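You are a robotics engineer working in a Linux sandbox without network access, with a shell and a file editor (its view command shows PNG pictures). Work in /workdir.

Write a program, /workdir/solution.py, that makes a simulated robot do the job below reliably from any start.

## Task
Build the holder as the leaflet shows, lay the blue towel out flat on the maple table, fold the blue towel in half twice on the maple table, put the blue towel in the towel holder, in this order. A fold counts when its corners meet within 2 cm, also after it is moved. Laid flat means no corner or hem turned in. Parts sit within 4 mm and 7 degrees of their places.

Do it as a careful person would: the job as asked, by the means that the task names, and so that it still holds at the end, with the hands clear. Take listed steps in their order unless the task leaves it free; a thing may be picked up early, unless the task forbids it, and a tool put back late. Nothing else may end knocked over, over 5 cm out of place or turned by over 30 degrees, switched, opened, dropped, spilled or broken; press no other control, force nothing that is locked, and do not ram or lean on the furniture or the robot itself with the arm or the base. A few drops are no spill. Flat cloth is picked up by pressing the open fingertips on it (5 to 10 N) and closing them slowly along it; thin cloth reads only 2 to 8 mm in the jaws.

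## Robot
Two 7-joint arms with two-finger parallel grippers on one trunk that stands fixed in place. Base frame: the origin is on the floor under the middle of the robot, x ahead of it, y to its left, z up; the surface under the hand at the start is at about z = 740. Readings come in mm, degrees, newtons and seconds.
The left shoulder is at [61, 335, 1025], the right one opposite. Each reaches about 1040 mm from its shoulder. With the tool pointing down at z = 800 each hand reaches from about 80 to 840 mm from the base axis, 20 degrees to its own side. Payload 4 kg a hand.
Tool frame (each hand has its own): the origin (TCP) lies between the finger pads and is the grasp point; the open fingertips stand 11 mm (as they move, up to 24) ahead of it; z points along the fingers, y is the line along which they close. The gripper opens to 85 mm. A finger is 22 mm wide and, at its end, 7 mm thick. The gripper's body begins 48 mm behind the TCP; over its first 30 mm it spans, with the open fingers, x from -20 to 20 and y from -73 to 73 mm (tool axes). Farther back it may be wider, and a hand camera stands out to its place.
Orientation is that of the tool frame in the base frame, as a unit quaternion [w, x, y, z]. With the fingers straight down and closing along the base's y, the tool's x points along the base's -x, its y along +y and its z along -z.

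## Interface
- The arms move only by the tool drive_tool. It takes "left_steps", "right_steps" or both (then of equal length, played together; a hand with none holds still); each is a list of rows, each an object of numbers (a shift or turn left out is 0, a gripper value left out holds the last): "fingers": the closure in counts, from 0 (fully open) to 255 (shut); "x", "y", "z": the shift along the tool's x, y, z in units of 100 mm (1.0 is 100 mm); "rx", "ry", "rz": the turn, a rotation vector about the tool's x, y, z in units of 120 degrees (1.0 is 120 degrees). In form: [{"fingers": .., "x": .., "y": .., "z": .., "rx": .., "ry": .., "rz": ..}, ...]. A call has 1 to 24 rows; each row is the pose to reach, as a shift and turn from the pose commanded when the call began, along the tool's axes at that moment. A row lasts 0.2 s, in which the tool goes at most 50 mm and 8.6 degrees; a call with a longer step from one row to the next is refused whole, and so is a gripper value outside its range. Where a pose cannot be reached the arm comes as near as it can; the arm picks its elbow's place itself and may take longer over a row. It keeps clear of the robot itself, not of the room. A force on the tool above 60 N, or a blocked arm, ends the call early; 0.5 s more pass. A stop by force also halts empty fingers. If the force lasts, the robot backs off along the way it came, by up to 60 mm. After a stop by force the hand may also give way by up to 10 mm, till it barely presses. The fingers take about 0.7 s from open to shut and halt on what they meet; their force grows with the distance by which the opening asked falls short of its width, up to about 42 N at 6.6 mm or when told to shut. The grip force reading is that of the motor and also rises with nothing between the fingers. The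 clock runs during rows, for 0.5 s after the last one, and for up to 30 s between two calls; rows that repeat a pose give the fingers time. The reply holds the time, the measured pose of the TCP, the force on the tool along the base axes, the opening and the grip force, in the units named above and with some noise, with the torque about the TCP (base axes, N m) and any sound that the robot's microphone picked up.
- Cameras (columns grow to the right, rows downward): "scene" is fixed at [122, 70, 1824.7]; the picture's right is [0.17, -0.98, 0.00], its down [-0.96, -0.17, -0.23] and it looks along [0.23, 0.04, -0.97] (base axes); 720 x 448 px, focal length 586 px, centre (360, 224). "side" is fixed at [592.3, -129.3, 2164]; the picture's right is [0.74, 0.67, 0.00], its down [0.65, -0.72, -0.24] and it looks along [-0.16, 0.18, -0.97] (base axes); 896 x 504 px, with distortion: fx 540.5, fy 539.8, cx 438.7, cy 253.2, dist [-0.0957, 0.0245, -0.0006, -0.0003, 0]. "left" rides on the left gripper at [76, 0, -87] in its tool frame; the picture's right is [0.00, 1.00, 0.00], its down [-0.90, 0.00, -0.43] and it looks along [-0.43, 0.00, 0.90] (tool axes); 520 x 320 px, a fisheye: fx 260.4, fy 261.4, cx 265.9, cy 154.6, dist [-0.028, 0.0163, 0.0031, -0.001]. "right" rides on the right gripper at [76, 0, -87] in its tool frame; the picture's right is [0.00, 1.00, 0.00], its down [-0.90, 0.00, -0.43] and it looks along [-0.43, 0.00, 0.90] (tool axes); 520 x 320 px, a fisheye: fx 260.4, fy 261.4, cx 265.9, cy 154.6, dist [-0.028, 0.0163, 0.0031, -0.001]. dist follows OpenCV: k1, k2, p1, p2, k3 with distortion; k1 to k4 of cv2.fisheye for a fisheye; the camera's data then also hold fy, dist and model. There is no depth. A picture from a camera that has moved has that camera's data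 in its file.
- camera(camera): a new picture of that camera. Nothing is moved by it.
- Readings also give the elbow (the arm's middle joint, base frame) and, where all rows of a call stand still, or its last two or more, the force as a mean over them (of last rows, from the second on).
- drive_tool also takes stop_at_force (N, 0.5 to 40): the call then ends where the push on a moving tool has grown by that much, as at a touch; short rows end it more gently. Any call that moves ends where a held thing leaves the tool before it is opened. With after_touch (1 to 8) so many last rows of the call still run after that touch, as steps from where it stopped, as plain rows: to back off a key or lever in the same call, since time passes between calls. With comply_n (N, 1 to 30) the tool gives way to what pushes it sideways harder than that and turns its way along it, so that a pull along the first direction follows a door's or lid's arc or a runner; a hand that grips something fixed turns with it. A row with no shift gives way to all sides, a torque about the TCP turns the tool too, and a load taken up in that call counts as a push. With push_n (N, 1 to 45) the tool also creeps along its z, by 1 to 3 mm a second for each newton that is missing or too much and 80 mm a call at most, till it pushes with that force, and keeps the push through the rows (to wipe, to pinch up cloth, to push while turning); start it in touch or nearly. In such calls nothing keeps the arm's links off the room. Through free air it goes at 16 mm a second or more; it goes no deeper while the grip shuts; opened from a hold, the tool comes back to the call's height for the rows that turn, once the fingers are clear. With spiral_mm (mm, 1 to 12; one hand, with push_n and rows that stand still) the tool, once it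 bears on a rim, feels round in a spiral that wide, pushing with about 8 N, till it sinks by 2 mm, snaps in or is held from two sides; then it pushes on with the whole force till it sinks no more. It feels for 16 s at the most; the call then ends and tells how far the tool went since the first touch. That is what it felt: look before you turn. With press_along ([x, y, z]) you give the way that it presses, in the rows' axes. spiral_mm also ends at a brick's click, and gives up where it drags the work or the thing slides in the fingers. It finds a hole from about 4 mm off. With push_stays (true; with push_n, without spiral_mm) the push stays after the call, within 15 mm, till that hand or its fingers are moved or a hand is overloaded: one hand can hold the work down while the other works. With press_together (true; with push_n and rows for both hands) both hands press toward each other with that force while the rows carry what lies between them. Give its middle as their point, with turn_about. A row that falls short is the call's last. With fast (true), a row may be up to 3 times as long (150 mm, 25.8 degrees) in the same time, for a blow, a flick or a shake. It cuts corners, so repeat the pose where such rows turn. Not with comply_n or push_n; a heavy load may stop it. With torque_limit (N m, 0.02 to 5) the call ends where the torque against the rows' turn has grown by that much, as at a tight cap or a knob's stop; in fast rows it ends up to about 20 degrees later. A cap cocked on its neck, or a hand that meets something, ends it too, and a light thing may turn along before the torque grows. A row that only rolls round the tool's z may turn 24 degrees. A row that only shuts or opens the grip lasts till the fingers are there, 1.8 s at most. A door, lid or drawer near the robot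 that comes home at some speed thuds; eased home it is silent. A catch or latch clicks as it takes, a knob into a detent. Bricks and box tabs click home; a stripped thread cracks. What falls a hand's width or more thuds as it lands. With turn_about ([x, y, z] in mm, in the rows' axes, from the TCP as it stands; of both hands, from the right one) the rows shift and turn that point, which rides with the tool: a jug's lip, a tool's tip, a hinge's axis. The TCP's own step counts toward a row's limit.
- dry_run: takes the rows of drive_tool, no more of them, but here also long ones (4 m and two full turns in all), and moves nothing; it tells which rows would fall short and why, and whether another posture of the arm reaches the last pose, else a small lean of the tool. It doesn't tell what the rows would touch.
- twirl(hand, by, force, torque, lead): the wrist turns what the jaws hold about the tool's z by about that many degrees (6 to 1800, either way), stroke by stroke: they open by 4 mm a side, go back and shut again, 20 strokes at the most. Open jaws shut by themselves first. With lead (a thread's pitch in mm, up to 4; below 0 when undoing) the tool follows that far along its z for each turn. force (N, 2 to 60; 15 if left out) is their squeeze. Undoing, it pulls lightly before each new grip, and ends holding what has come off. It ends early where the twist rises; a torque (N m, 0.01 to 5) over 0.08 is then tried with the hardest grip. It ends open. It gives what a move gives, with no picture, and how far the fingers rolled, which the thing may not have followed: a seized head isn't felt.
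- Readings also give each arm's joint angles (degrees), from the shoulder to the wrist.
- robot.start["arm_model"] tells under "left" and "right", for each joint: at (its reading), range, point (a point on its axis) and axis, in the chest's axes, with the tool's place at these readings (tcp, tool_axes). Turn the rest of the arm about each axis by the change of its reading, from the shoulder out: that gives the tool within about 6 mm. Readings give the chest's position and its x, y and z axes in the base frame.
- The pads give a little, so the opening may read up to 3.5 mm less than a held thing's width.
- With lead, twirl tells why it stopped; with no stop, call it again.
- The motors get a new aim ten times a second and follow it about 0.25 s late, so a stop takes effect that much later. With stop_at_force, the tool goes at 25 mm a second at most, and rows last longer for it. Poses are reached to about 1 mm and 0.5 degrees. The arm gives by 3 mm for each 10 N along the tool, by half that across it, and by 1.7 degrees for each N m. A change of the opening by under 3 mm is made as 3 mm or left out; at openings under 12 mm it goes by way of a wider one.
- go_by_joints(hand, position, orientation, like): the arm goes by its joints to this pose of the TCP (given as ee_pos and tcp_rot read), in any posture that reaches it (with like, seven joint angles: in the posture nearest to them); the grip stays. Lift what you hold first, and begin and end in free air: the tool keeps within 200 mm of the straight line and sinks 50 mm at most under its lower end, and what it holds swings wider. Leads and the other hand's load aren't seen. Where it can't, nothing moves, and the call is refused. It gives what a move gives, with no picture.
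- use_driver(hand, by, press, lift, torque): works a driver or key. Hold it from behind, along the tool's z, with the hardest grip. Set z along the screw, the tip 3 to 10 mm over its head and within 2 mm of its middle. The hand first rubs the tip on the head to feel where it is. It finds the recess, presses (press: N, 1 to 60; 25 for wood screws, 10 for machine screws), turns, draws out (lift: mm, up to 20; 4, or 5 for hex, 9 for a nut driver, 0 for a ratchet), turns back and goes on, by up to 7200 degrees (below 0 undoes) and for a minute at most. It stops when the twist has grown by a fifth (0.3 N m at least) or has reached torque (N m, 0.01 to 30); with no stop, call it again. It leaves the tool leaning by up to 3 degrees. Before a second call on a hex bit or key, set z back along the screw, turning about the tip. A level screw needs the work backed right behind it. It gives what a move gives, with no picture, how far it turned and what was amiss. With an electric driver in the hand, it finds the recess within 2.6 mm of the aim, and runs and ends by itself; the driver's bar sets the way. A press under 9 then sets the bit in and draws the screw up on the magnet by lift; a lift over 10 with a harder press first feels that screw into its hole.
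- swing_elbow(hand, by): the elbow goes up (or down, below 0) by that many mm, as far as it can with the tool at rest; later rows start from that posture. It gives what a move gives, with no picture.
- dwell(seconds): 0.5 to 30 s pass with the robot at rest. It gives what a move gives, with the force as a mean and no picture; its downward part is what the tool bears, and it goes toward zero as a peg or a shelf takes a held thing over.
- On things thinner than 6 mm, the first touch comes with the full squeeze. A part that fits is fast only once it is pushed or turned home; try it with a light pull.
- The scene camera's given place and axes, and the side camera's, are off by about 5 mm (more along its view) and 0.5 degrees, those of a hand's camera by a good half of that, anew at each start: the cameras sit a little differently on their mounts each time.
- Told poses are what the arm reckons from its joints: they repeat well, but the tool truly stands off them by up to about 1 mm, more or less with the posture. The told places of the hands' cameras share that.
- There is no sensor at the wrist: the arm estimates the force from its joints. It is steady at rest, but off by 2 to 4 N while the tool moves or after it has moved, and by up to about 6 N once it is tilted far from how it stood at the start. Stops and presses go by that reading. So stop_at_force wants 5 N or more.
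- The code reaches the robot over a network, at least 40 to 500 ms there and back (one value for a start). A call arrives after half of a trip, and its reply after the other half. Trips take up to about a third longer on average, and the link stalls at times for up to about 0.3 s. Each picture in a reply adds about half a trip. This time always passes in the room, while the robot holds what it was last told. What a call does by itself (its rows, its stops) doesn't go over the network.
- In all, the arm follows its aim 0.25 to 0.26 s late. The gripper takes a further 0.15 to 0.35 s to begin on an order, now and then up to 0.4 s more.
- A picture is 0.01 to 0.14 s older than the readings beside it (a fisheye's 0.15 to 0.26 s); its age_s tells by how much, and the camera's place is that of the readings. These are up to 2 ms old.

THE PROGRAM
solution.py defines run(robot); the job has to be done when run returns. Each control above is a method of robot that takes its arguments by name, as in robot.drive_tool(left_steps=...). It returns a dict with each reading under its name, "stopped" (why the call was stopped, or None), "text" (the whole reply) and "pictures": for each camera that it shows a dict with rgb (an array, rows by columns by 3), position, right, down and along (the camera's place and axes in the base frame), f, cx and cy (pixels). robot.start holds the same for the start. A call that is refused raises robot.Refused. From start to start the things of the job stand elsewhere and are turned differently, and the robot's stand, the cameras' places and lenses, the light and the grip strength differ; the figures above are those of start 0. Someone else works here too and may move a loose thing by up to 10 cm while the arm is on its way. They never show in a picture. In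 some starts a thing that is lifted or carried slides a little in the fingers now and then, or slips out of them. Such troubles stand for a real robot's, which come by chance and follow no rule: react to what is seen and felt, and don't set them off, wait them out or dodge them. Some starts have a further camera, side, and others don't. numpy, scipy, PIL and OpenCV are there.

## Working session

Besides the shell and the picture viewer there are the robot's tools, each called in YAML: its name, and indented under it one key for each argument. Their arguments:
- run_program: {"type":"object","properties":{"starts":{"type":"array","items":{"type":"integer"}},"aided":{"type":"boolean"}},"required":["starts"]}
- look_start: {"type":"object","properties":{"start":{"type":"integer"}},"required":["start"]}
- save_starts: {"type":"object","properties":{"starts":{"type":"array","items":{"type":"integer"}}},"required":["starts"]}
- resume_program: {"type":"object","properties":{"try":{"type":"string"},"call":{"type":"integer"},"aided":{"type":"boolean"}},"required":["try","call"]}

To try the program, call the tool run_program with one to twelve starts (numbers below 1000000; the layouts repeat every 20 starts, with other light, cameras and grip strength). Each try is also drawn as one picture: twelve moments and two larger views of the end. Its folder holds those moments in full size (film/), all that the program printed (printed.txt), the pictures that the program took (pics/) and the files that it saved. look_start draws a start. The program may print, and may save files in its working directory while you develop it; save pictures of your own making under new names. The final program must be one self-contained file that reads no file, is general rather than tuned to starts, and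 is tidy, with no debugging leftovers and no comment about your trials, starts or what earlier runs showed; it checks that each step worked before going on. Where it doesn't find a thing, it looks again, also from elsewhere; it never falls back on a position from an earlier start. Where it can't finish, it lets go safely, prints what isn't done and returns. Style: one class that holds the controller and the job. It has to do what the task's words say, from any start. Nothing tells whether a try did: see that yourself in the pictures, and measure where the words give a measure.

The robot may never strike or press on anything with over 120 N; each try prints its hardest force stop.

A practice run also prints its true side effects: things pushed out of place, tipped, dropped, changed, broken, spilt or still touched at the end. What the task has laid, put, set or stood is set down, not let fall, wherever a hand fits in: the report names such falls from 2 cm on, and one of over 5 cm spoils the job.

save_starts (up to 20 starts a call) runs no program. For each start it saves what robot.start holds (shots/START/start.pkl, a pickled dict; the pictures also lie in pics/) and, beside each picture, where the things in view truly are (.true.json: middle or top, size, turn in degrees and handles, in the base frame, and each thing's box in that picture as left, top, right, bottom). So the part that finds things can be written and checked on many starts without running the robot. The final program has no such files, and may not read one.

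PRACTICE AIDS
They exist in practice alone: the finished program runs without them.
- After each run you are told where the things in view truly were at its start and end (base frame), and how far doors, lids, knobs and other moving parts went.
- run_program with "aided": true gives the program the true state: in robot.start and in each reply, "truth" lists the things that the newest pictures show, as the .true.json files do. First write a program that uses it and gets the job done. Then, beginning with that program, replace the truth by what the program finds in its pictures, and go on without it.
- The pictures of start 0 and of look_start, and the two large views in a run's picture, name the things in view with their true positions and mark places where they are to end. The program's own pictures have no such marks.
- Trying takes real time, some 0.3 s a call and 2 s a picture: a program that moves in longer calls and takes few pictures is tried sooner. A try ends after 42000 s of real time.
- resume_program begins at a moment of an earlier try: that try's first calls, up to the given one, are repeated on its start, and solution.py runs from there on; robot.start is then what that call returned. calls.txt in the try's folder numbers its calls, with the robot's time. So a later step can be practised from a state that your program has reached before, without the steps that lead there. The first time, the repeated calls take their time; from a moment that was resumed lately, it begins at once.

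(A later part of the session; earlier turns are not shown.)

```bash
cd /workdir; ls; cmp solution.py old/final_a.py && echo same; wc -l solution.py; ls runs | tail -15
```

```text
base.py
c1.py
cloth0.py
cloth1.py
ds.py
e1.py
e10.py
e11.py
e12.py
e13.py
e14.py
e15.py
e16.py
e17.py
e18.py
e19.py
e2.py
e20.py
e21.py
e22.py
e23.py
e24.py
e25.py
e26.py
e27.py
e28.py
e29.py
e3.py
e30.py
e31.py
e32.py
e33.py
e34.py
e35.py
e36.py
e37.py
e38.py
e39.py
e4.py
e40.py
e41.py
e42.py
e43.py
e44.py
e45.py
e46.py
e47.py
e48.py
e49.py
e5.py
e50.py
e51.py
e52.py
e53.py
e54.py
e55.py
e56.py
e57.py
e58.py
e59.py
e6.py
e60.py
e61.py
e62.py
e63.py
e64.py
e65.py
e66.py
e66n.py
e67.py
e68.py
e7.py
e8.py
e9.py
ed1.py
f2.py
jl.py
l2.py
lab.py
lab2.py
lg.py
lib0.py
m1.py
m2.py
m3.py
mk.sh
mk2.sh
mkl.sh
mkr.sh
mock.py
mont.py
motion.py
nb.py
nc.py
nd.py
off.py
old
p2.py
p3.py
pf.py
pg.py
ph.py
pi.py
pics
pk.py
q.sh
r0.py
r1.py
r2.py
runs
sh.py
shots
sim
solution.py
src
st.py
start0
strip.py
su.py
sv.sh
t1.py
t10.py
t11.py
t12.py
t13.py
t14.py
t15.py
t16.py
t17.py
t18.py
t19.py
t2.py
t20.py
t21.py
t22.py
t23.py
t24.py
t25.py
t26.py
t27.py
t28.py
t29.py
t3.py
t30.py
t31.py
t32.py
t33.py
t34.py
t35.py
t36.py
t37.py
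t38.py
t39.py
t4.py
t40.py
t5.py
t6.py
t7.py
t8.py
t9.py
tc.py
th.py
tk.py
tn.py
tq.py
tr.py
tr2.py
tr3.py
ts.sh
tv.py
tw.py
tz.py
v
vt.py
same
1408 solution.py
091_start454
092_start454
093_start454
094_start508
094_start509
094_start510
094_start511
094_start512
094_start513
094_start514
094_start515
094_start516
094_start517
094_start518
094_start519
```

```bash
cd /workdir; for s in 509 511 514 519; do echo == $s; cat runs/094_start$s/printed.txt | tail -20; ls runs/094_start$s | head; done
```

```text
== 509
Not done: lay out, fold and stow the towel (the towel did not come to lie right).
calls.txt
film
film.png
pics
printed.txt
solution.py
== 511
Not done: lay out, fold and stow the towel (the towel did not come to lie right).
calls.txt
film
film.png
pics
printed.txt
solution.py
== 514
Not done: lay out, fold and stow the towel (the towel did not come to lie right).
calls.txt
film
film.png
pics
printed.txt
solution.py
== 519
Not done: lay out, fold and stow the towel (the towel did not come to lie right).
calls.txt
film
film.png
pics
printed.txt
solution.py
```

```bash
cd /workdir; ls src; wc -l src/*; sed -n 1,80p solution.py
```

```text
a_head.py
b_move.py
c_see.py
d_build.py
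e_towel.py
y_dev.py
  370 src/a_head.py
  235 src/b_move.py
  154 src/c_see.py
  319 src/d_build.py
  363 src/e_towel.py
   56 src/y_dev.py
 1497 total
"""Build the towel holder, lay the towel flat, fold it twice and put it in the holder.

Lengths are in mm, angles in degrees and forces in N, in the robot's base frame. A hand's pose is
(x, y, z, yaw, pitch, roll), where x, y, z is the place of its shut fingertips. Everything is found
with the two hand cameras, which are first calibrated on the holder's base.
"""
from contextlib import suppress
from itertools import chain, combinations, product
from types import SimpleNamespace

import cv2
import numpy as np
from scipy.optimize import differential_evolution
from scipy.spatial.transform import Rotation

HANDS = {'left': 1, 'right': -1}                 # each with the sign of y on its side
TABLE = 740.0                   # height of the table top
EDGE = 195.0                    # x of its near edge
TIP = 24.0                      # shut fingertips ahead of the TCP
WRIST = 309.0                   # wrist behind the TCP
UPPER_ARM, FOREARM = 421.0, 314.0
REACH = (268.0, 705.0)          # wrist distances from the shoulder that the arms manage
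OPEN = 85.0                     # the jaws' widest opening
CLEAR = 900.0                   # fingertip height for going from place to place
CARRY = 843.0                   # height of a carried slat's lower edge

BASE = (284.0, 224.0, 19.0)     # parts as length, width, height
SIDE = (260.0, 10.0, 60.0)
CROSS = (236.0, 10.0, 68.0)
GROOVE = (261.8, 11.8, 12.0)
GROOVE_OFFSET = 98.0            # grooves from the base's middle line
NOTCH_OFFSET = 110.0            # a side slat's notch from its middle
BITE = 36.0                     # how far the fingertips reach down a slat
SEARCH = (0, 1.3, -1.3, 2.6, -2.6, 3.9, -3.9, 5.2, -5.2)    # offsets at which a seat is felt for

TOWEL = (390.0, 270.0)
STRIPES = 38.6                  # the pitch of its white stripes, which run lengthwise
MARGINS = (23.5, 13.5)          # the first stripe's middle from either long hem
FLAT, HALF, PACKET = (272.0, 390.0), (277.0, 195.0), (198.0, 138.0)     # in x and y as it lies between folds
PINCH = 48.0                    # the opening from which a ridge of cloth is pinched up
TWO_HEMS = 3.6                  # the least that the jaws read on a ridge of two hems
INSET = 12.0                    # how far inside a hem the middle of a fingertip goes

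CELL = 2.0                      # the top view's grid covers the table within reach
GRID = np.stack(np.meshgrid(np.arange(150, 720, CELL), np.arange(-560, 800, CELL), indexing='ij'), -1)


def unit(v):
    return np.asarray(v, float) / (np.linalg.norm(v, axis=-1, keepdims=True) + 1e-12)


def heading(angle):
    return np.array([np.cos(np.radians(angle)), np.sin(np.radians(angle))])


def bearing(v):
    return float(np.degrees(np.arctan2(v[1], v[0])))


def wrap(angle, about=0.0, period=360.0):
    return about + (angle - about + period / 2) % period - period / 2


def angle_between(axes, others):
    return np.degrees(Rotation.from_matrix(axes.T @ others).magnitude())


def pose(place, yaw, pitch=0.0, roll=0.0):
    return np.array([*place, yaw, pitch, roll], float)


def frame(yaw, pitch=0.0, roll=0.0):
    """Tool axes: pitch leans the fingers about their closing line, roll leans them along it."""
    return Rotation.from_euler('ZXY', [yaw, roll, 180 - pitch], degrees=True).as_matrix()


def one_row(origin, start, place, axes):
    """The place and axes, or as much of the way to them as one row may go."""
    shift, turn = place - origin, Rotation.from_matrix(start.T @ axes).as_rotvec(degrees=True)
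    share = 1 / max(1, np.linalg.norm(shift) / 49.5, np.linalg.norm(turn) / 8.5)
```

```bash
cd /workdir; grep -n "    def " solution.py; sed -n '/def towel_job/,$p' solution.py | head -5; tail -150 solution.py
```

```text
372:    def __init__(self, robot):
392:    def axes(self, hand):
395:    def tip(self, hand):
398:    def width(self, hand):
401:    def sync(self, hand):
410:    def easy_yaw(self, hand, xy):
414:    def posture(self, hand, aim):
421:    def reaches(self, hand, aim, margin=3.0):
426:    def vantage(self, hand, xy, height, yaw=None, slant=0.0, above=0.0):
437:    def holding(self, hand, thing, grip):
445:    def tool(self, hand, aim):
455:    def play(self, paths, widths=None, **options):
484:    def arrived(self, hand, aim, push):
500:    def trace(self, curve, step=45.0, turn=8.0, hold=0, ease=False, widths=None, **options):
516:    def go(self, aims, **options):
520:    def carry(self, aims, apart=0.0, **options):
527:        def curve(u):
535:    def shift(self, hands, by, **options):
538:    def press(self, hands, force, rows=3, **options):
542:    def grip(self, hands, width):
546:    def untangle(self, hand):
563:    def raise_elbow(self, hand):
570:    def travel(self, aims, **options):
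572:        def lifted(aim):
587:    def use(self, hand):
594:    def set_down(self):
608:    def look(self, hand):
611:    def develop(self, hand, picture, width=OPEN):
652:    def aim(self, view):
658:    def edges(self, view, thing, others, span):
674:    def fit(self, thing, views, others=(), calibrate=False, spans=(9, 6, 4, 3, 2.5, 2.5)):
708:    def see_slats(self, views):
733:    def towel_in(self, views, z=TABLE + 2, faint=0.2):
761:    def slat_place(self, name):
768:    def see_base(self, views):
783:    def find_base(self, hand, yaw=None):
797:    def calibrate(self, hand):
813:    def inspect(self, slat):
824:    def find_slat(self, size, near):
843:    def stand(self, size):
847:    def plan(self, hand, slat, name, along=0.0):
862:    def target(self, plan):
866:    def grasp(self, hand, thing, grip, width, depth):
881:    def let_go(self, hand, width=SIDE[1]):
885:    def lift(self, hand, thing):
889:    def crowding(self, slat, others):
898:    def nudge(self, hand, slat, toward):
908:    def turn_upright(self, giver, taker, slat, name, end):
933:    def approach(self, hand, plan):
943:    def seat_slat(self, hand, plan):
948:        def aim(along, across, height, tilt=0.0):
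952:        def lower(along, across=0.0, end=-depth - 3):
957:        def hop(sunk, along):
998:    def sits(self, hand, name):
1013:    def pick_slat(self, name, slat, others, misses):
1042:    def install(self, name):
1064:    def build_holder(self):
1072:    def towel_view(self, hand, y):
1076:    def see_towel(self):
1095:    def footing(self, hand, xy, yaw, splay=0.0, z=TABLE):
1102:    def stroke(self, outward, start, end, push):
1113:    def touch(self, aims, width):
1120:    def pinch(self, aims, outward=None, least=1.0):
1135:    def lay(self, ends, toward, drop, brush, start=1.0, low=22, taut=False):
1137:        def curve(u, above=0):
1147:    def wipe(self, ends):
1153:    def unpinch(self, ends, outward):
1160:    def corner_grip(self, hand, end, line, place):
1167:    def clearest_hem(self, towel, doubled, rng):
1184:    def trail(self, xy, yaw, z=TABLE):
1196:    def spread(self, length, ends):
1213:        def held(xy, gap, up=0):
1228:    def open_out(self, towel, rng):
1244:    def smooth_corner(self, towel, index):
1258:    def crease_down(self, ends, toward, drop, brush, sweep=0):
1268:    def fold_once(self, towel):
1280:    def fold_again(self, towel):
1295:    def peel(self):
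1307:    def lay_packet(self, grips):
1311:    def lift_packet(self, towel):
1322:    def stow(self, towel):
1335:    def lies_in_holder(self):
1346:    def fetch(self, towel):
1354:    def pack_towel(self):
1394:    def run(self):
        """Lay the towel down by its crease, let go, and sweep the crease over or draw the fingers off it."""
        self.lay(ends, toward, drop, brush, low=9, taut=True)
        self.grip(HANDS, 23)
        if sweep:
            self.shift(HANDS, [0, 0, 10], step=10)
            self.shift(HANDS, [*(sweep * toward), 10], step=10)
        self.go({hand: self.at[hand] + pose(-45 * self.axes(hand)[:, 2], 0) for hand in HANDS}, step=12)
        self.go({hand: pose(self.at[hand][:3] + [0, 0, 60], self.at[hand][3], self.at[hand][4] / 2) for hand in HANDS})

    def fold_once(self, towel):
        """Pinch the line across the flat towel's middle at both its ends, lift it and lay the towel down doubled."""
        a, b, c, d = towel.corners
        grips, middle, turn = crease_grips(towel, (a + d) / 2, (b + c) / 2, (13.5, 13.5), (-180, 0), (0, 0))
        # Pinching askew takes out the shear with which the towel lies, so that its halves hang in line.
        askew = np.clip(2 * (np.linalg.norm(b - d) - np.linalg.norm(a - c)), -12, 12)
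        self.tips, self.lifted, self.fumbles = [middle + 1000 * heading(125)], [], 0        # all corners gather near left
        self.pinch({hand: aim + pose([0, 0, 0], askew) for hand, aim in placed(grips, middle + [0, 4], turn).items()})
        drop = (TOWEL[0] - PINCH) / 2
        self.go(placed(grips, middle, turn, drop + 45), step=20)
        self.crease_down(placed(grips, np.array([410, self.lane[0] + 125]), 0, 0, -30), heading(-90), drop + 15, 55)

    def fold_again(self, towel):
        """Fold the doubled towel in the same way, across the first fold. If a hem stays down, open it and give False.

        At the open end the fingers lean, so that their outer edges bite into both hems.
        """
        a, b, c, d = towel.corners
        right, left = (striped_middle(towel, (near + far) / 2, unit(far - near)) for near, far in ((a, b), (d, c)))
        grips, middle, turn = crease_grips(towel, right, left, (11.7, 15), (-360, -360), (18, 6))
        if self.pinch(placed(grips, middle, turn))['left'] < TWO_HEMS:
            self.peel()
            return False
        self.shift(HANDS, [0, 0, 125], step=20)
        self.lay_packet(grips)
        return True

    def peel(self):
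        """Turn the upper layer back like a page with the left hand, so that the hem under it can be taken."""
        self.shift(['right'], [0, 0, -32], step=10)
        self.let_go('right', 30)
        self.use('left')
        start = self.at['left'].copy()
        radius = (start[1] - self.lane[0] - 70) / 2
        self.trace(lambda u: {'left': start + pose([0, *(radius * heading(180 * u) - [radius, 25 * u])], 0)},
                   step=25, ease=True)
        self.let_go('left', 30)
        self.tips = []

    def lay_packet(self, grips):
        """Lay the hanging packet on the table the same way round as it will go into the holder."""
        self.crease_down(placed(grips, np.array([430, self.lane[0] + 135]), 180, 0, 30), heading(-90), 138, 35)

    def lift_packet(self, towel):
        """Pin the packet just inside its crease, push the crease up against that finger with the other, and lift it."""
        a, b, c, d = towel.corners
        grips, middle, turn = crease_grips(towel, b + 30 * unit(c - b), a + 30 * unit(d - a), (18, 17), (-360, -360), (6, 6))
        turn, lean = wrap(turn, 180), 24
        outward, slant = heading(turn + 90), np.cos(np.radians(lean))
        self.pinch(placed(grips, middle + (10 + slant * PINCH / 2) * outward, turn, 0, lean),
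                   dict.fromkeys(HANDS, slant * outward), 2.95)
        self.go(placed(grips, middle, turn, 165), step=20)
        return grips

    def stow(self, towel):
        """Lay the packet into the holder over the left wall. If the holder is not seen, put it back and give False."""
        grips = self.lift_packet(towel)
        self.shift(HANDS, [0, 0, 45])
        self.carry(placed(grips, local(self.base, -18, 140), self.base.yaw + 180, 220), step=22, ease=True, hold=1)
        if not self.see_base([self.look('right')]):
            self.lay_packet(grips)
            self.find_base('right')
            return False
        ends = placed(grips, local(self.base, -18, -46), self.base.yaw + 180, BASE[2])
        self.crease_down(ends, heading(self.base.yaw - 90), 140, 45, 25)
        return True

    def lies_in_holder(self):
        """Whether the towel shows from above as a neat packet within the holder."""
        self.use('right')
        views = []
        for across in (-30, 30):
            self.travel({'right': self.vantage('right', local(self.base, 15, across), 1120, self.base.yaw - 180, 0, 14)},
                        widths={'right': OPEN}, hold=1)
            views.append(self.look('right'))
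        towel = self.towel_in(views, TABLE + BASE[2] + 6, 0.6)
        return towel and measures(towel, PACKET, 13) and inside(self.base, towel.outline, 5).all()

    def fetch(self, towel):
        """Take the towel off the holder, by the spot that has the most room around it."""
        room = cv2.distanceTransform(towel.cloth, cv2.DIST_L2, 3)
        for name in self.seated:
            room[inside(self.slat_place(name), GRID, 35)] = 0
        xy = GRID[np.unravel_index(room.argmax(), room.shape)]
        self.trail(xy, self.base.yaw + 90, TABLE + BASE[2] * inside(self.base, xy, 20))

    def pack_towel(self):
        """Flatten the towel, fold it twice and stow it, going on from how it is seen to lie after each move."""
        moves = misses = slack = 0          # moves counts the folds and the re-layings of the packet
        smoothed = np.zeros(4, bool)
        for attempt in range(40):
            before, moves = moves if misses < 3 else 0, 0
            try:
                towel = self.see_towel()
                if inside(self.base, towel.outline, -15).any():
                    self.fetch(towel)
                elif measures(towel, FLAT, 32) and (towel.gaps * ~smoothed).max() > 9:
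                    corner = (towel.gaps * ~smoothed).argmax()
                    smoothed[corner] = True
                    self.smooth_corner(towel, corner)
                elif measures(towel, FLAT, 11 + slack) and not self.curls:
                    self.fold_once(towel)
                    moves, slack, smoothed[:] = 1, 0, False
                elif before == 1 and measures(towel, HALF, 8 if misses else 17):
                    moves = 2 if self.fold_again(towel) else 0
                elif before > 2 and measures(towel, PACKET, 7 if before == 3 else 11):
                    if self.stow(towel) and self.lies_in_holder():
                        return
                    moves = before
                elif before in (2, 3) and measures(towel, PACKET, 14):
                    self.lay_packet(self.lift_packet(towel))
                    moves = before + 1
                else:
                    slack = min(slack + measures(towel, FLAT, 14), 2)
                    smoothed[:] = False
                    self.open_out(towel, np.random.default_rng(attempt))
                misses = 0
            except (InterruptedError, RuntimeError):
                moves, misses = before, misses + 1
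                self.set_down()
                if misses > 7:
                    break
        raise RuntimeError('the towel did not come to lie right')

    # ------------------------------------------------------------------ the job

    def run(self):
        """Do the steps in their order; if one cannot be finished, let go and tell what is left."""
        steps = [('build the holder', self.build_holder), ('lay out, fold and stow the towel', self.pack_towel)]
        try:
            while steps:
                steps[0][1]()
                steps.pop(0)
        except (RuntimeError, InterruptedError, self.robot.Refused) as trouble:
            with suppress(RuntimeError, InterruptedError, self.robot.Refused):
                self.set_down()
            print(f'Not done: {"; ".join(name for name, _ in steps)} ({trouble}).')


def run(robot):
    TowelJob(robot).run()
```

View /workdir/runs/094_start519/film.png

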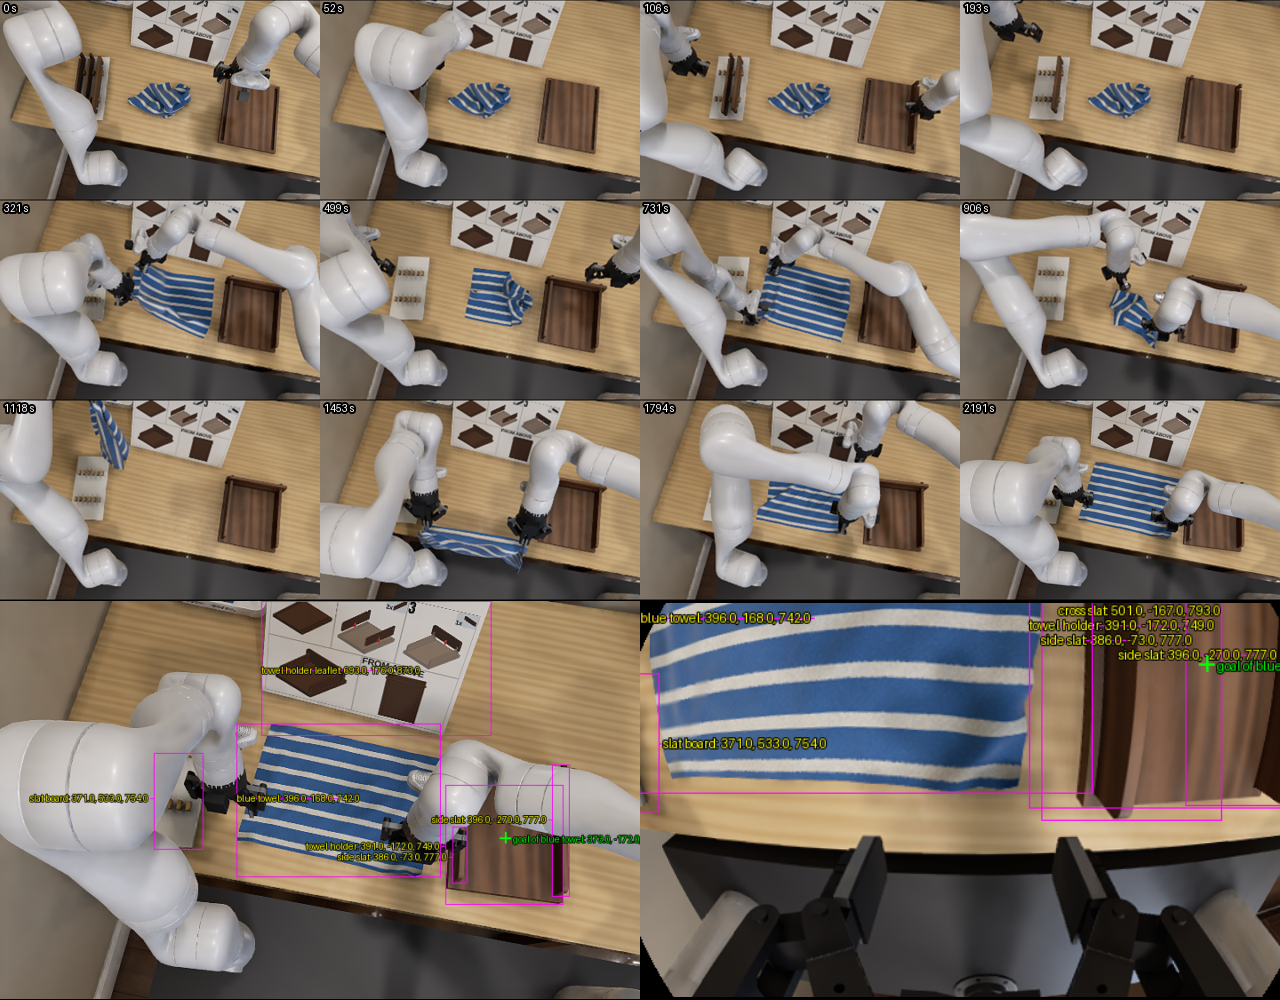

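```bash
cd /workdir; sed -n 1068,1258p solution.py
```

```text
            self.install(name)

    # ------------------------------------------------------------------ handling the towel

    def towel_view(self, hand, y):
        xy = (470, y + 110) if hand == 'left' else (410, y - 110)
        return self.vantage(hand, xy, 1170, -180, 0, 14)

    def see_towel(self):
        """Look for the towel with both hands, beside the holder first, and note how much table is free for it."""
        holder = max(local(self.base, a * BASE[0] / 2, BASE[1] / 2)[1] for a in (-1, 1))
        apart = max(0, 300 - (self.at['left'] - self.at['right'])[1]) / 2
        for aside in (0, apart) if apart else ():
            self.go({hand: self.at[hand] + pose([0, side * aside, max(0, CLEAR - self.at[hand][2])], 0)
                     for hand, side in HANDS.items()})
        for y in holder + np.array([230, 30, 400]):
            for hand in sorted(HANDS, key=lambda hand: HANDS[hand] * (self.at[hand][1] - y)):
                self.travel({hand: self.towel_view(hand, y)}, widths={hand: OPEN}, hold=1)
            towel = self.towel_in([self.look(hand) for hand in HANDS])
            if towel:
                board = cv2.erode(towel.other.astype(np.uint8), np.ones((5, 5))) > 0
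                board &= (abs(GRID[..., 0] - 400) < 160) & (GRID[..., 1] > holder + 300)
                limit = GRID[board][:, 1].min(initial=self.lane[1] if self.lane else holder + 500)
                self.lane = holder, max(limit, holder + 430)
                return towel
        raise RuntimeError('the towel was not found')

    def footing(self, hand, xy, yaw, splay=0.0, z=TABLE):
        """The pose in which both fingertips touch down here, the wrist leaning to its own side or as its reach demands."""
        splay *= -HANDS[hand] * np.sin(np.radians(yaw))
        aims = [pose([*xy, z + 11 * abs(np.sin(np.radians(pitch)))], yaw, pitch)
                for pitch in sorted(range(-40, 41, 2), key=lambda pitch: abs(pitch - splay))]
        return next((aim for aim in aims if REACH[0] + 3 < self.posture(hand, aim)[1] < REACH[1] - 3), aims[0])

    def stroke(self, outward, start, end, push):
        """Shut or open the fingers along the cloth while they press on it; only the outward one moves, if there is one."""
        self.press(outward, push)
        rows = int(abs(end - start) / 4)
        widths = np.interp(np.arange(1, rows + 4), [0, rows], [start, end])
        paths = {hand: [self.at[hand] + pose((drawn_back(width) - drawn_back(start)) * self.axes(hand)[:, 2]
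                                             + np.append(way, abs(self.axes(hand)[2, 1])) * (width - start) / 2, 0)
                        for width in widths] for hand, way in outward.items()}
        if not self.play(paths, dict.fromkeys(outward, widths), push_n=push):
            self.grip(outward, end)

    def touch(self, aims, width):
        """Set the fingertips down at this opening, or the lower one if the hand leans along their closing line."""
        aims = {hand: aim + pose([0, 0, (width / 2 + 7) * abs(frame(*aim[3:])[2, 1])], 0) for hand, aim in aims.items()}
        self.travel({hand: aim + pose([0, 0, 45], 0) for hand, aim in aims.items()}, widths=dict.fromkeys(aims, width))
        self.go({hand: aim + pose(drawn_back(width) * frame(*aim[3:])[:, 2], 0) for hand, aim in aims.items()},
                step=8, stop_at_force=9)

    def pinch(self, aims, outward=None, least=1.0):
        """Pinch up a ridge of cloth with each hand and give their widths; if one is too thin, smooth all out again."""
        outward = {hand: outward[hand] if outward else (0, 0) for hand in aims}
        self.touch(aims, PINCH)
        self.stroke(outward, PINCH, 0, 7)
        self.shift(aims, [0, 0, 4], hold=2)
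        widths = {hand: self.width(hand) for hand in aims}
        if min(widths.values()) < least:
            self.shift(aims, [0, 0, -2])
            self.stroke(outward, 0, PINCH + 16, 5)
            raise InterruptedError(self.tip(next(iter(aims)))[:2])
        self.held.update(dict.fromkeys(aims, 1.0))
        self.shift(aims, [0, 0, 36], step=10)
        return widths

    def lay(self, ends, toward, drop, brush, start=1.0, low=22, taut=False):
        """Bring the hanging towel down along a curve on which its lower hem trails over the table."""
        def curve(u, above=0):
            high = start * (1 - u)
            back = drop * high + brush * (0.2 * high + 0.8 * high ** 3) if taut else (drop + brush) * high ** 1.6
            return {hand: end + pose([*(-back * toward), drop * high + low * u + above], 0)
                    for hand, end in ends.items()}
        if start == 1:
            self.carry(curve(0, 25), step=22, ease=True, hold=3)
        self.go(curve(0), step=16)
        self.trace(curve, step=20, ease=True)

    def wipe(self, ends):
        """Let the hanging towel down in front of the table and draw it over the edge, which opens its lower hem."""
        for x, z, pitch in ((-10, 260, 28), (-20, 120, 30), (55, 120, 20), (135, 120, 0)):
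            self.go({hand: pose([EDGE + x, end[1], TABLE + z], end[3], pitch) for hand, end in ends.items()},
                    step=20 if x < 0 else 14, ease=x < 0)

    def unpinch(self, ends, outward):
        """Set the pinched ridge down inward, so that the flap beyond it lies outward, and smooth it out."""
        self.held = {}
        self.go({hand: end + pose([*(-15 * outward[hand]), 3], 0) for hand, end in ends.items()}, step=6)
        self.stroke({hand: 1.5 * way for hand, way in outward.items()}, 0, PINCH + 6, 4)
        self.shift(ends, [0, 0, 70], step=20)

    def corner_grip(self, hand, end, line, place):
        """The pose for pinching a hem's end, and the yaw that turns the hem onto the line at its new place."""
        turn = wrap(bearing(-HANDS[hand] * line) - bearing(end.along))
        easy = (self.easy_yaw(hand, place) + self.easy_yaw(hand, end.grip) + turn) / 2
        yaw = wrap(bearing(line) + 90, easy, 180)
        return self.footing(hand, end.grip, yaw - turn), yaw

    def clearest_hem(self, towel, doubled, rng):
        """The merit, up to about 4, the length and the two ends of the hem that is best to lift the towel by."""
        choices = []
        for length, shown, *pair in hems(towel):
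            whole = length == TOWEL[0] and shown > 0.88 * length and pair[1].score > 0.6
            merit = sum(end.score for end in pair) + 2 * min(shown / length, 1) + rng.normal(0, 0.03)
            merit += 0.4 * (whole and pair[0].into[0] < -0.5)                       # allows a wipe
            curled = any(np.linalg.norm(end.xy - xy) < 35 for end in pair for xy in self.curls)
            merit += 1.0 * (whole and curled)                                       # takes out a curl
            merit -= 0.6 * (doubled and pair[0].into[1] > 0.5)                      # is the crease of a fold
            merit -= 0.7 * sum(pair[0].into @ into > 0.7 for into in self.lifted)   # has been tried
            merit -= 1.0 * (np.linalg.norm(pair[0].xy - pair[1].xy) < 160)          # is too short for two hands
            merit -= 2.0 * any(np.linalg.norm(end.xy - self.shoulder[hand][:2]) > 860 or end.xy[0] < EDGE + 5
                               for hand, end in by_hand(pair).items())
            choices.append((merit, length, pair))
        return max(choices, key=lambda choice: choice[0])

    def trail(self, xy, yaw, z=TABLE):
        """Lift the towel by one pinch and draw it out on the free table, so that its lowest corner trails."""
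        aim = self.footing('left', xy, wrap(yaw, self.easy_yaw('left', xy), 180), 0, z)
        self.use('left')
        self.pinch({'left': aim})
        self.go({'left': pose([430, xy[1], z + 400], aim[3])}, step=25, ease=True)
        end, toward = np.array([270, self.lane[0] + 75]), heading(-120)
        aim = self.footing('left', end, wrap(aim[3], self.easy_yaw('left', end) + 30, 180))
        self.lay({'left': aim}, toward, 420, 30, low=9, taut=True)
        self.let_go('left', 30)
        self.tips, self.lifted = [end - 1000 * toward, end + 30 * toward], []

    def spread(self, length, ends):
        """Lift the towel by the ends of a hem, stretch that and lay the towel down."""
        long = length == TOWEL[0]
        line = np.array([0, 1] if long else [-1, 0])
        toward = np.rint(heading(bearing(line) + wrap(bearing(ends['right'].into) - bearing(ends['right'].along)) + 180))
        drop, gap = TOWEL[long] - INSET, length - 92
        middle = np.array([400, np.mean(self.lane)])
        place = middle + toward * 0.45 * drop
        grips = {hand: self.corner_grip(hand, end, line, place + HANDS[hand] * line * gap / 2) for hand, end in ends.items()}
        outward = {hand: -end.along for hand, end in ends.items()}
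        if np.linalg.norm(ends['left'].grip - ends['right'].grip) < 200:
            first, second = sorted(HANDS, key=lambda hand: -ends[hand].score)
            self.use(first)
            self.pinch({first: grips[first][0]})
            outward[second] = 0, 0
        self.pinch({hand: grips[hand][0] for hand in HANDS if hand not in self.held}, outward)

        def held(xy, gap, up=0):
            return {hand: self.footing(hand, xy + side * line * gap / 2, grips[hand][1], 16) + pose([0, 0, up], 0)
                    for hand, side in HANDS.items()}
        apart = np.linalg.norm((self.at['left'] - self.at['right'])[:2])
        self.carry(held(middle, min(gap, apart), drop + 25), step=25, ease=True)
        if not self.go(held(middle, gap, drop + 25), step=5, stop_at_force=6):
            gap = (self.at['left'] - self.at['right'])[:2] @ line - 4
        self.raise_elbow('left')
        aims, surer = held(place, gap), max(HANDS, key=lambda hand: 2 * ends[hand].score - self.width(hand))
        if toward[0] > 0:
            self.wipe(aims)
        self.lay(aims, toward, drop, 50, 0.47 if toward[0] > 0 else 1)
        self.unpinch(aims, {hand: side * line for hand, side in HANDS.items()})
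        self.tips, self.lifted[-1] = [middle - 1000 * toward, aims[surer][:2] + 40 * HANDS[surer] * line], -toward

    def open_out(self, towel, rng):
        """Make one move toward a flat towel: lift it by a hem that shows, or else by the tips where its corners must be."""
        fumbles, self.fumbles = self.fumbles, self.fumbles + 1
        doubled = bool(self.tips) and towel.share < 0.55
        merit, length, pair = self.clearest_hem(towel, doubled, rng)
        if doubled and (merit < 3.55 or fumbles > 1):
            targets = self.tips if fumbles < 3 else [towel.middle + 1000 * heading(rng.uniform(0, 360))]
            pair = [tip_toward(towel, target, score) for target, score in zip(targets, (1.0, 0.4))]
            length, self.lifted = TOWEL[0] if np.linalg.norm(pair[0].xy - pair[-1].xy) > 290 else 340, []
        self.lifted, self.curls = self.lifted[-2:] + [pair[0].into * (fumbles > 0)], []
        if np.linalg.norm(pair[0].grip - pair[-1].grip) < 135:
            self.trail(pair[0].grip, bearing(pair[0].along) + 90)
        else:
            self.spread(length, by_hand(pair))
        self.fumbles = 0

    def smooth_corner(self, towel, index):
        """Pin the towel with one finger just inside a curled corner, and brush the curl outward with the other."""
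        corner, width = towel.corners[index], min(2 * towel.gaps[index] + 22, OPEN)
        outward = unit(unit(corner - towel.corners[index - 1]) + unit(corner - towel.corners[index - 3]))
        xy = corner - (width - 4) * outward
        hand = 'left' if xy[1] > np.mean(self.lane) else 'right'
        yaw = wrap(bearing(outward) + 90, self.easy_yaw(hand, xy), 180)
        self.use(hand)
        self.touch({hand: self.footing(hand, xy, yaw) + pose([0, 0, 0], 0, 0, 3 * heading(yaw + 90) @ outward)}, 0)
        self.stroke({hand: outward}, 0, width, 5)
        self.shift([hand], [0, 0, 60], step=20)
        if hand == 'right' and towel.gaps[index] > 14:      # it springs up again, and the first fold would turn it under
            self.curls.append(corner)

    def crease_down(self, ends, toward, drop, brush, sweep=0):
```

```bash
cd /workdir; sed -n 606,660p solution.py; sed -n 733,760p solution.py; grep -n "^def " solution.py; sed -n 370,392p solution.py; ls runs/094_start519/pics | head -8; ls runs/094_start519/pics | wc -l; cat runs/094_start519/pics/$(ls runs/094_start519/pics | grep json | tail -1); sed -n 240,262p runs/094_start519/calls.txt | cut -c1-200; nproc
```

```text
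    # ------------------------------------------------------------------ seeing

    def look(self, hand):
        return self.develop(hand, self.robot.camera(camera=hand)['pictures'][hand], self.width(hand))

    def develop(self, hand, picture, width=OPEN):
        """Turn a hand camera's picture into a view with maps of the materials in it."""
        rgb = picture['rgb'].astype(np.float32)
        view = SimpleNamespace(
            hand=hand, told=np.array(picture['position'], float),
            told_axes=np.array([picture['right'], picture['down'], picture['along']], float).T,
            focal=np.array([picture['f'], picture['fy']]), centre=np.array([picture['cx'], picture['cy']]),
            dist=np.array(picture['dist'], float), grey=cv2.GaussianBlur(rgb.mean(2), (0, 0), 0.7))
        self.aim(view)
        x, y = np.meshgrid(*((np.arange(n) - c) / f for n, c, f in zip(rgb.shape[1::-1], view.centre, view.focal)))
        angle = radius = np.hypot(x, y) + 1e-9
        for _ in range(3):
            angle = radius / np.polyval([*view.dist[::-1], 1], angle ** 2)
        view.rays = np.dstack([x * np.sin(angle) / radius, y * np.sin(angle) / radius, np.cos(angle)])
        if width > OPEN - 5:
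            fingers = (y > 0.56) | ((y > 0.12) & (abs(x) > 0.30) & (abs(x) < 0.28 + 1.7 * y))
        else:
            fingers = (abs(x) < 0.1) | ((y > 0.07) & (abs(x) < 0.23)) | (y > 0.27)
        view.free = (~fingers & (radius < 0.97)).astype(np.float32)
        view.free[[0, 1, -2, -1]] = 0
        red, green, blue = np.moveaxis(np.log(cv2.GaussianBlur(rgb, (0, 0), 0.8) + 4), -1, 0)
        warm, cool = red - green, blue - green
        table = (overhead(view, view.free, TABLE) > 0.99) & (abs(GRID[..., 0] - 390) < 170)
        light, peak, *tones = (overhead(view, image, TABLE)[table]
                               for image in (green, cv2.dilate(rgb.max(2), np.ones((3, 3))), warm, cool))
        maple = (light > np.percentile(light, 80) - 0.35) & (peak < 252) & (tones[1] < -0.15)
        if maple.sum() > self.tint[hand][0]:
            self.tint[hand] = maple.sum(), *(np.median(tone[maple]) for tone in tones)
        warm, cool = warm - self.tint[hand][1], cool - self.tint[hand][2]
        redness = warm + 0.45 * cool        # shadows leave this as it is
        level = np.percentile(view.grey[view.free > 0], 75)
        lit = np.clip((view.grey / level - 0.12) / 0.15, 0, 1)
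        view.walnut = np.clip((redness - 0.075) / 0.04, -1, 1) * lit * view.free
        slope = np.hypot(np.hypot(*np.gradient(np.log(view.grey + 0.1 * level))),
                         np.hypot(*np.gradient(np.clip(redness, -0.02, 0.17))) * 5 * lit)
        view.ridge = (slope / np.hypot(cv2.dilate(slope, np.ones((5, 5))), 0.05)) ** 2 * view.free
        view.blueness = cool - warm         # 0 on the table, 0.4 on white and over 1 on the towel's blue
        striped = cv2.morphologyEx((view.blueness > 0.7).astype(np.uint8), cv2.MORPH_CLOSE, disc(17))
        view.coloured = view.free * ((cv2.dilate(rgb[..., 0], disc(3)) < 250) | (striped > 0))      # glare hides the colour
        return view

    def aim(self, view):
        """Place the view's camera by what is known of its mount."""
        shift, turn = self.mount[view.hand][:3], self.mount[view.hand][3:]
        view.place = view.told + view.told_axes @ shift
        view.axes = view.told_axes @ Rotation.from_rotvec(turn, degrees=True).as_matrix()

    def edges(self, view, thing, others, span):
        """The part's visible outline points, their normals, and how many pixels off the edge is found."""
        points, normals = outline(thing, view.place)
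    def towel_in(self, views, z=TABLE + 2, faint=0.2):
        """The towel's outline and top views of what all views agree on at this height; None if it does not show.

        What is less blue than faint counts as cloth only between its stripes.
        """
        tones = [np.where(overhead(view, view.coloured, z) > 0.99, overhead(view, view.blueness, z), np.nan)
                 for view in views]
        low, high = (np.nan_to_num(extreme.reduce(tones)) for extreme in (np.fmin, np.fmax))
        pale = np.clip((low - faint) / 0.1, 0, 1)
        near = cv2.dilate((high > 0.8).astype(np.uint8), disc(23))
        striped = cv2.morphologyEx((low > 0.7).astype(np.uint8), cv2.MORPH_CLOSE, disc(11))
        _, labels = cv2.connectedComponents(near * (pale > 0.5) | striped)
        areas = np.bincount(labels[high > 0.8], minlength=2)[1:]
        if areas.max() * CELL ** 2 < 5000:
            return None
        cloth = (labels == areas.argmax() + 1) & (low > 0.35 * cv2.dilate(low, disc(5)))
        cloth = cv2.morphologyEx(cloth.astype(np.uint8), cv2.MORPH_CLOSE, disc(9))
        shape = max(cv2.findContours(cloth, cv2.RETR_EXTERNAL, cv2.CHAIN_APPROX_NONE)[0], key=len)
        outline = GRID[shape[:, 0, 1], shape[:, 0, 0]]
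        corners, stray, gaps = four_sides(outline)
        return SimpleNamespace(
            blue=np.clip((low - 0.55) / 0.3, 0, 1), white=pale * np.clip((1 - high) / 0.3, 0, 1), cloth=cloth,
            other=(pale > 0.5) & (near == 0), outline=outline, corners=corners, stray=stray, gaps=gaps,
            sides=np.linalg.norm(corners - np.roll(corners, -1, 0), axis=1), middle=GRID[cloth > 0].mean(0),
            share=cloth.sum() * CELL ** 2 / np.prod(TOWEL))

    # ------------------------------------------------------------------ building the holder

48:def unit(v):
52:def heading(angle):
56:def bearing(v):
60:def wrap(angle, about=0.0, period=360.0):
64:def angle_between(axes, others):
68:def pose(place, yaw, pitch=0.0, roll=0.0):
72:def frame(yaw, pitch=0.0, roll=0.0):
77:def one_row(origin, start, place, axes):
84:def drawn_back(width):
89:def part(size, middle, axes):
94:def standing(size, xy, bottom, yaw, tilt=0.0, lean=0.0):
100:def foot(thing):
104:def local(thing, along, across=0.0):
109:def sample(view, image, points):
120:def overhead(view, image, z):
125:def hits(thing, eye, points):
133:def outline(thing, eye):
155:def inside(thing, xy, margin=0.0):
162:def oblongs(evidence, size, rim, least, step=3):
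180:def likeness(states, size, views):
205:def evolve(seeds, size, views):
217:def best_slat(sizes, views):
235:def notched(slat, views):
252:def disc(cells):
256:def read(image, xy):
262:def own_corners(towel):
283:def hem_end(xy, score, along, into):
289:def tip_toward(towel, target, score):
298:def hems(towel):
313:def by_hand(ends):
318:def four_sides(points):
340:def measures(towel, size, stray):
345:def striped_middle(towel, xy, across):
354:def crease_grips(towel, right, left, insets, yaws, splays):
363:def placed(grips, xy, turn, up=0.0, roll=0.0):
1407:def run(robot):
    """The controller and the job."""

    def __init__(self, robot):
        self.robot, self.reading = robot, robot.start
        self.shoulder = {hand: np.array(robot.start['chest position']) + [61, side * 335, 0] for hand, side in HANDS.items()}
        self.mount = {hand: np.zeros(6) for hand in HANDS}      # each camera's error in shift and turn
        self.calibrated = set()
        self.tint = dict.fromkeys(HANDS, (0, 0.16, -0.35))      # the most table each camera has seen, and its colour
        self.at, self.sent = {}, {}                             # last aim as a pose, and as TCP place and axes
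        self.held = {}                                          # the opening under which a hand has lost its load
        self.base = None
        self.seated = []                                        # the places that hold their slat
        self.lane = None                                        # the free table's range in y, beside the holder
        self.lifted = []                                        # the ways into the cloth from the hems lifted so far
        self.tips = []                                          # where its corners are expected, the surest first
        self.fumbles = 0                                        # how often in a row it has not come up to be spread
        self.curls = []                                         # corners that have to be pinched before they lie flat
        for hand in HANDS:
            self.sync(hand)

    # ------------------------------------------------------------------ moving

    def axes(self, hand):
000_left.json
000_left.png
000_right.json
000_right.png
000_scene.json
000_scene.png
000_side.json
000_side.png
222
{"position": [409.5, 74.7, 1169.4], "right": [-0.0003, -1.0, -0.0021], "down": [-0.9692, -0.0002, 0.246], "along": [-0.246, 0.0021, -0.9692], "f": 260.4, "cx": 265.9, "cy": 154.6, "fy": 261.4, "dist": [-0.028, 0.0163, 0.0031, -0.001], "model": "fisheye", "age_s": 0.204}240 499.0 s go_by_joints
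241 501.8 s drive_tool
242 503.2 s drive_tool
243 505.7 s drive_tool
244 506.9 s drive_tool
245 511.3 s drive_tool
246 512.5 s drive_tool
247 513.9 s drive_tool
248 516.9 s drive_tool
249 518.2 s drive_tool
250 520.8 s drive_tool
251 522.0 s drive_tool
252 526.2 s drive_tool
253 527.4 s drive_tool
254 529.0 s drive_tool
255 533.1 s drive_tool
256 534.1 s drive_tool
257 538.1 s drive_tool
258 539.2 s drive_tool
259 544.6 s drive_tool
260 546.6 s drive_tool
261 548.4 s drive_tool
262 549.5 s drive_tool
2
```

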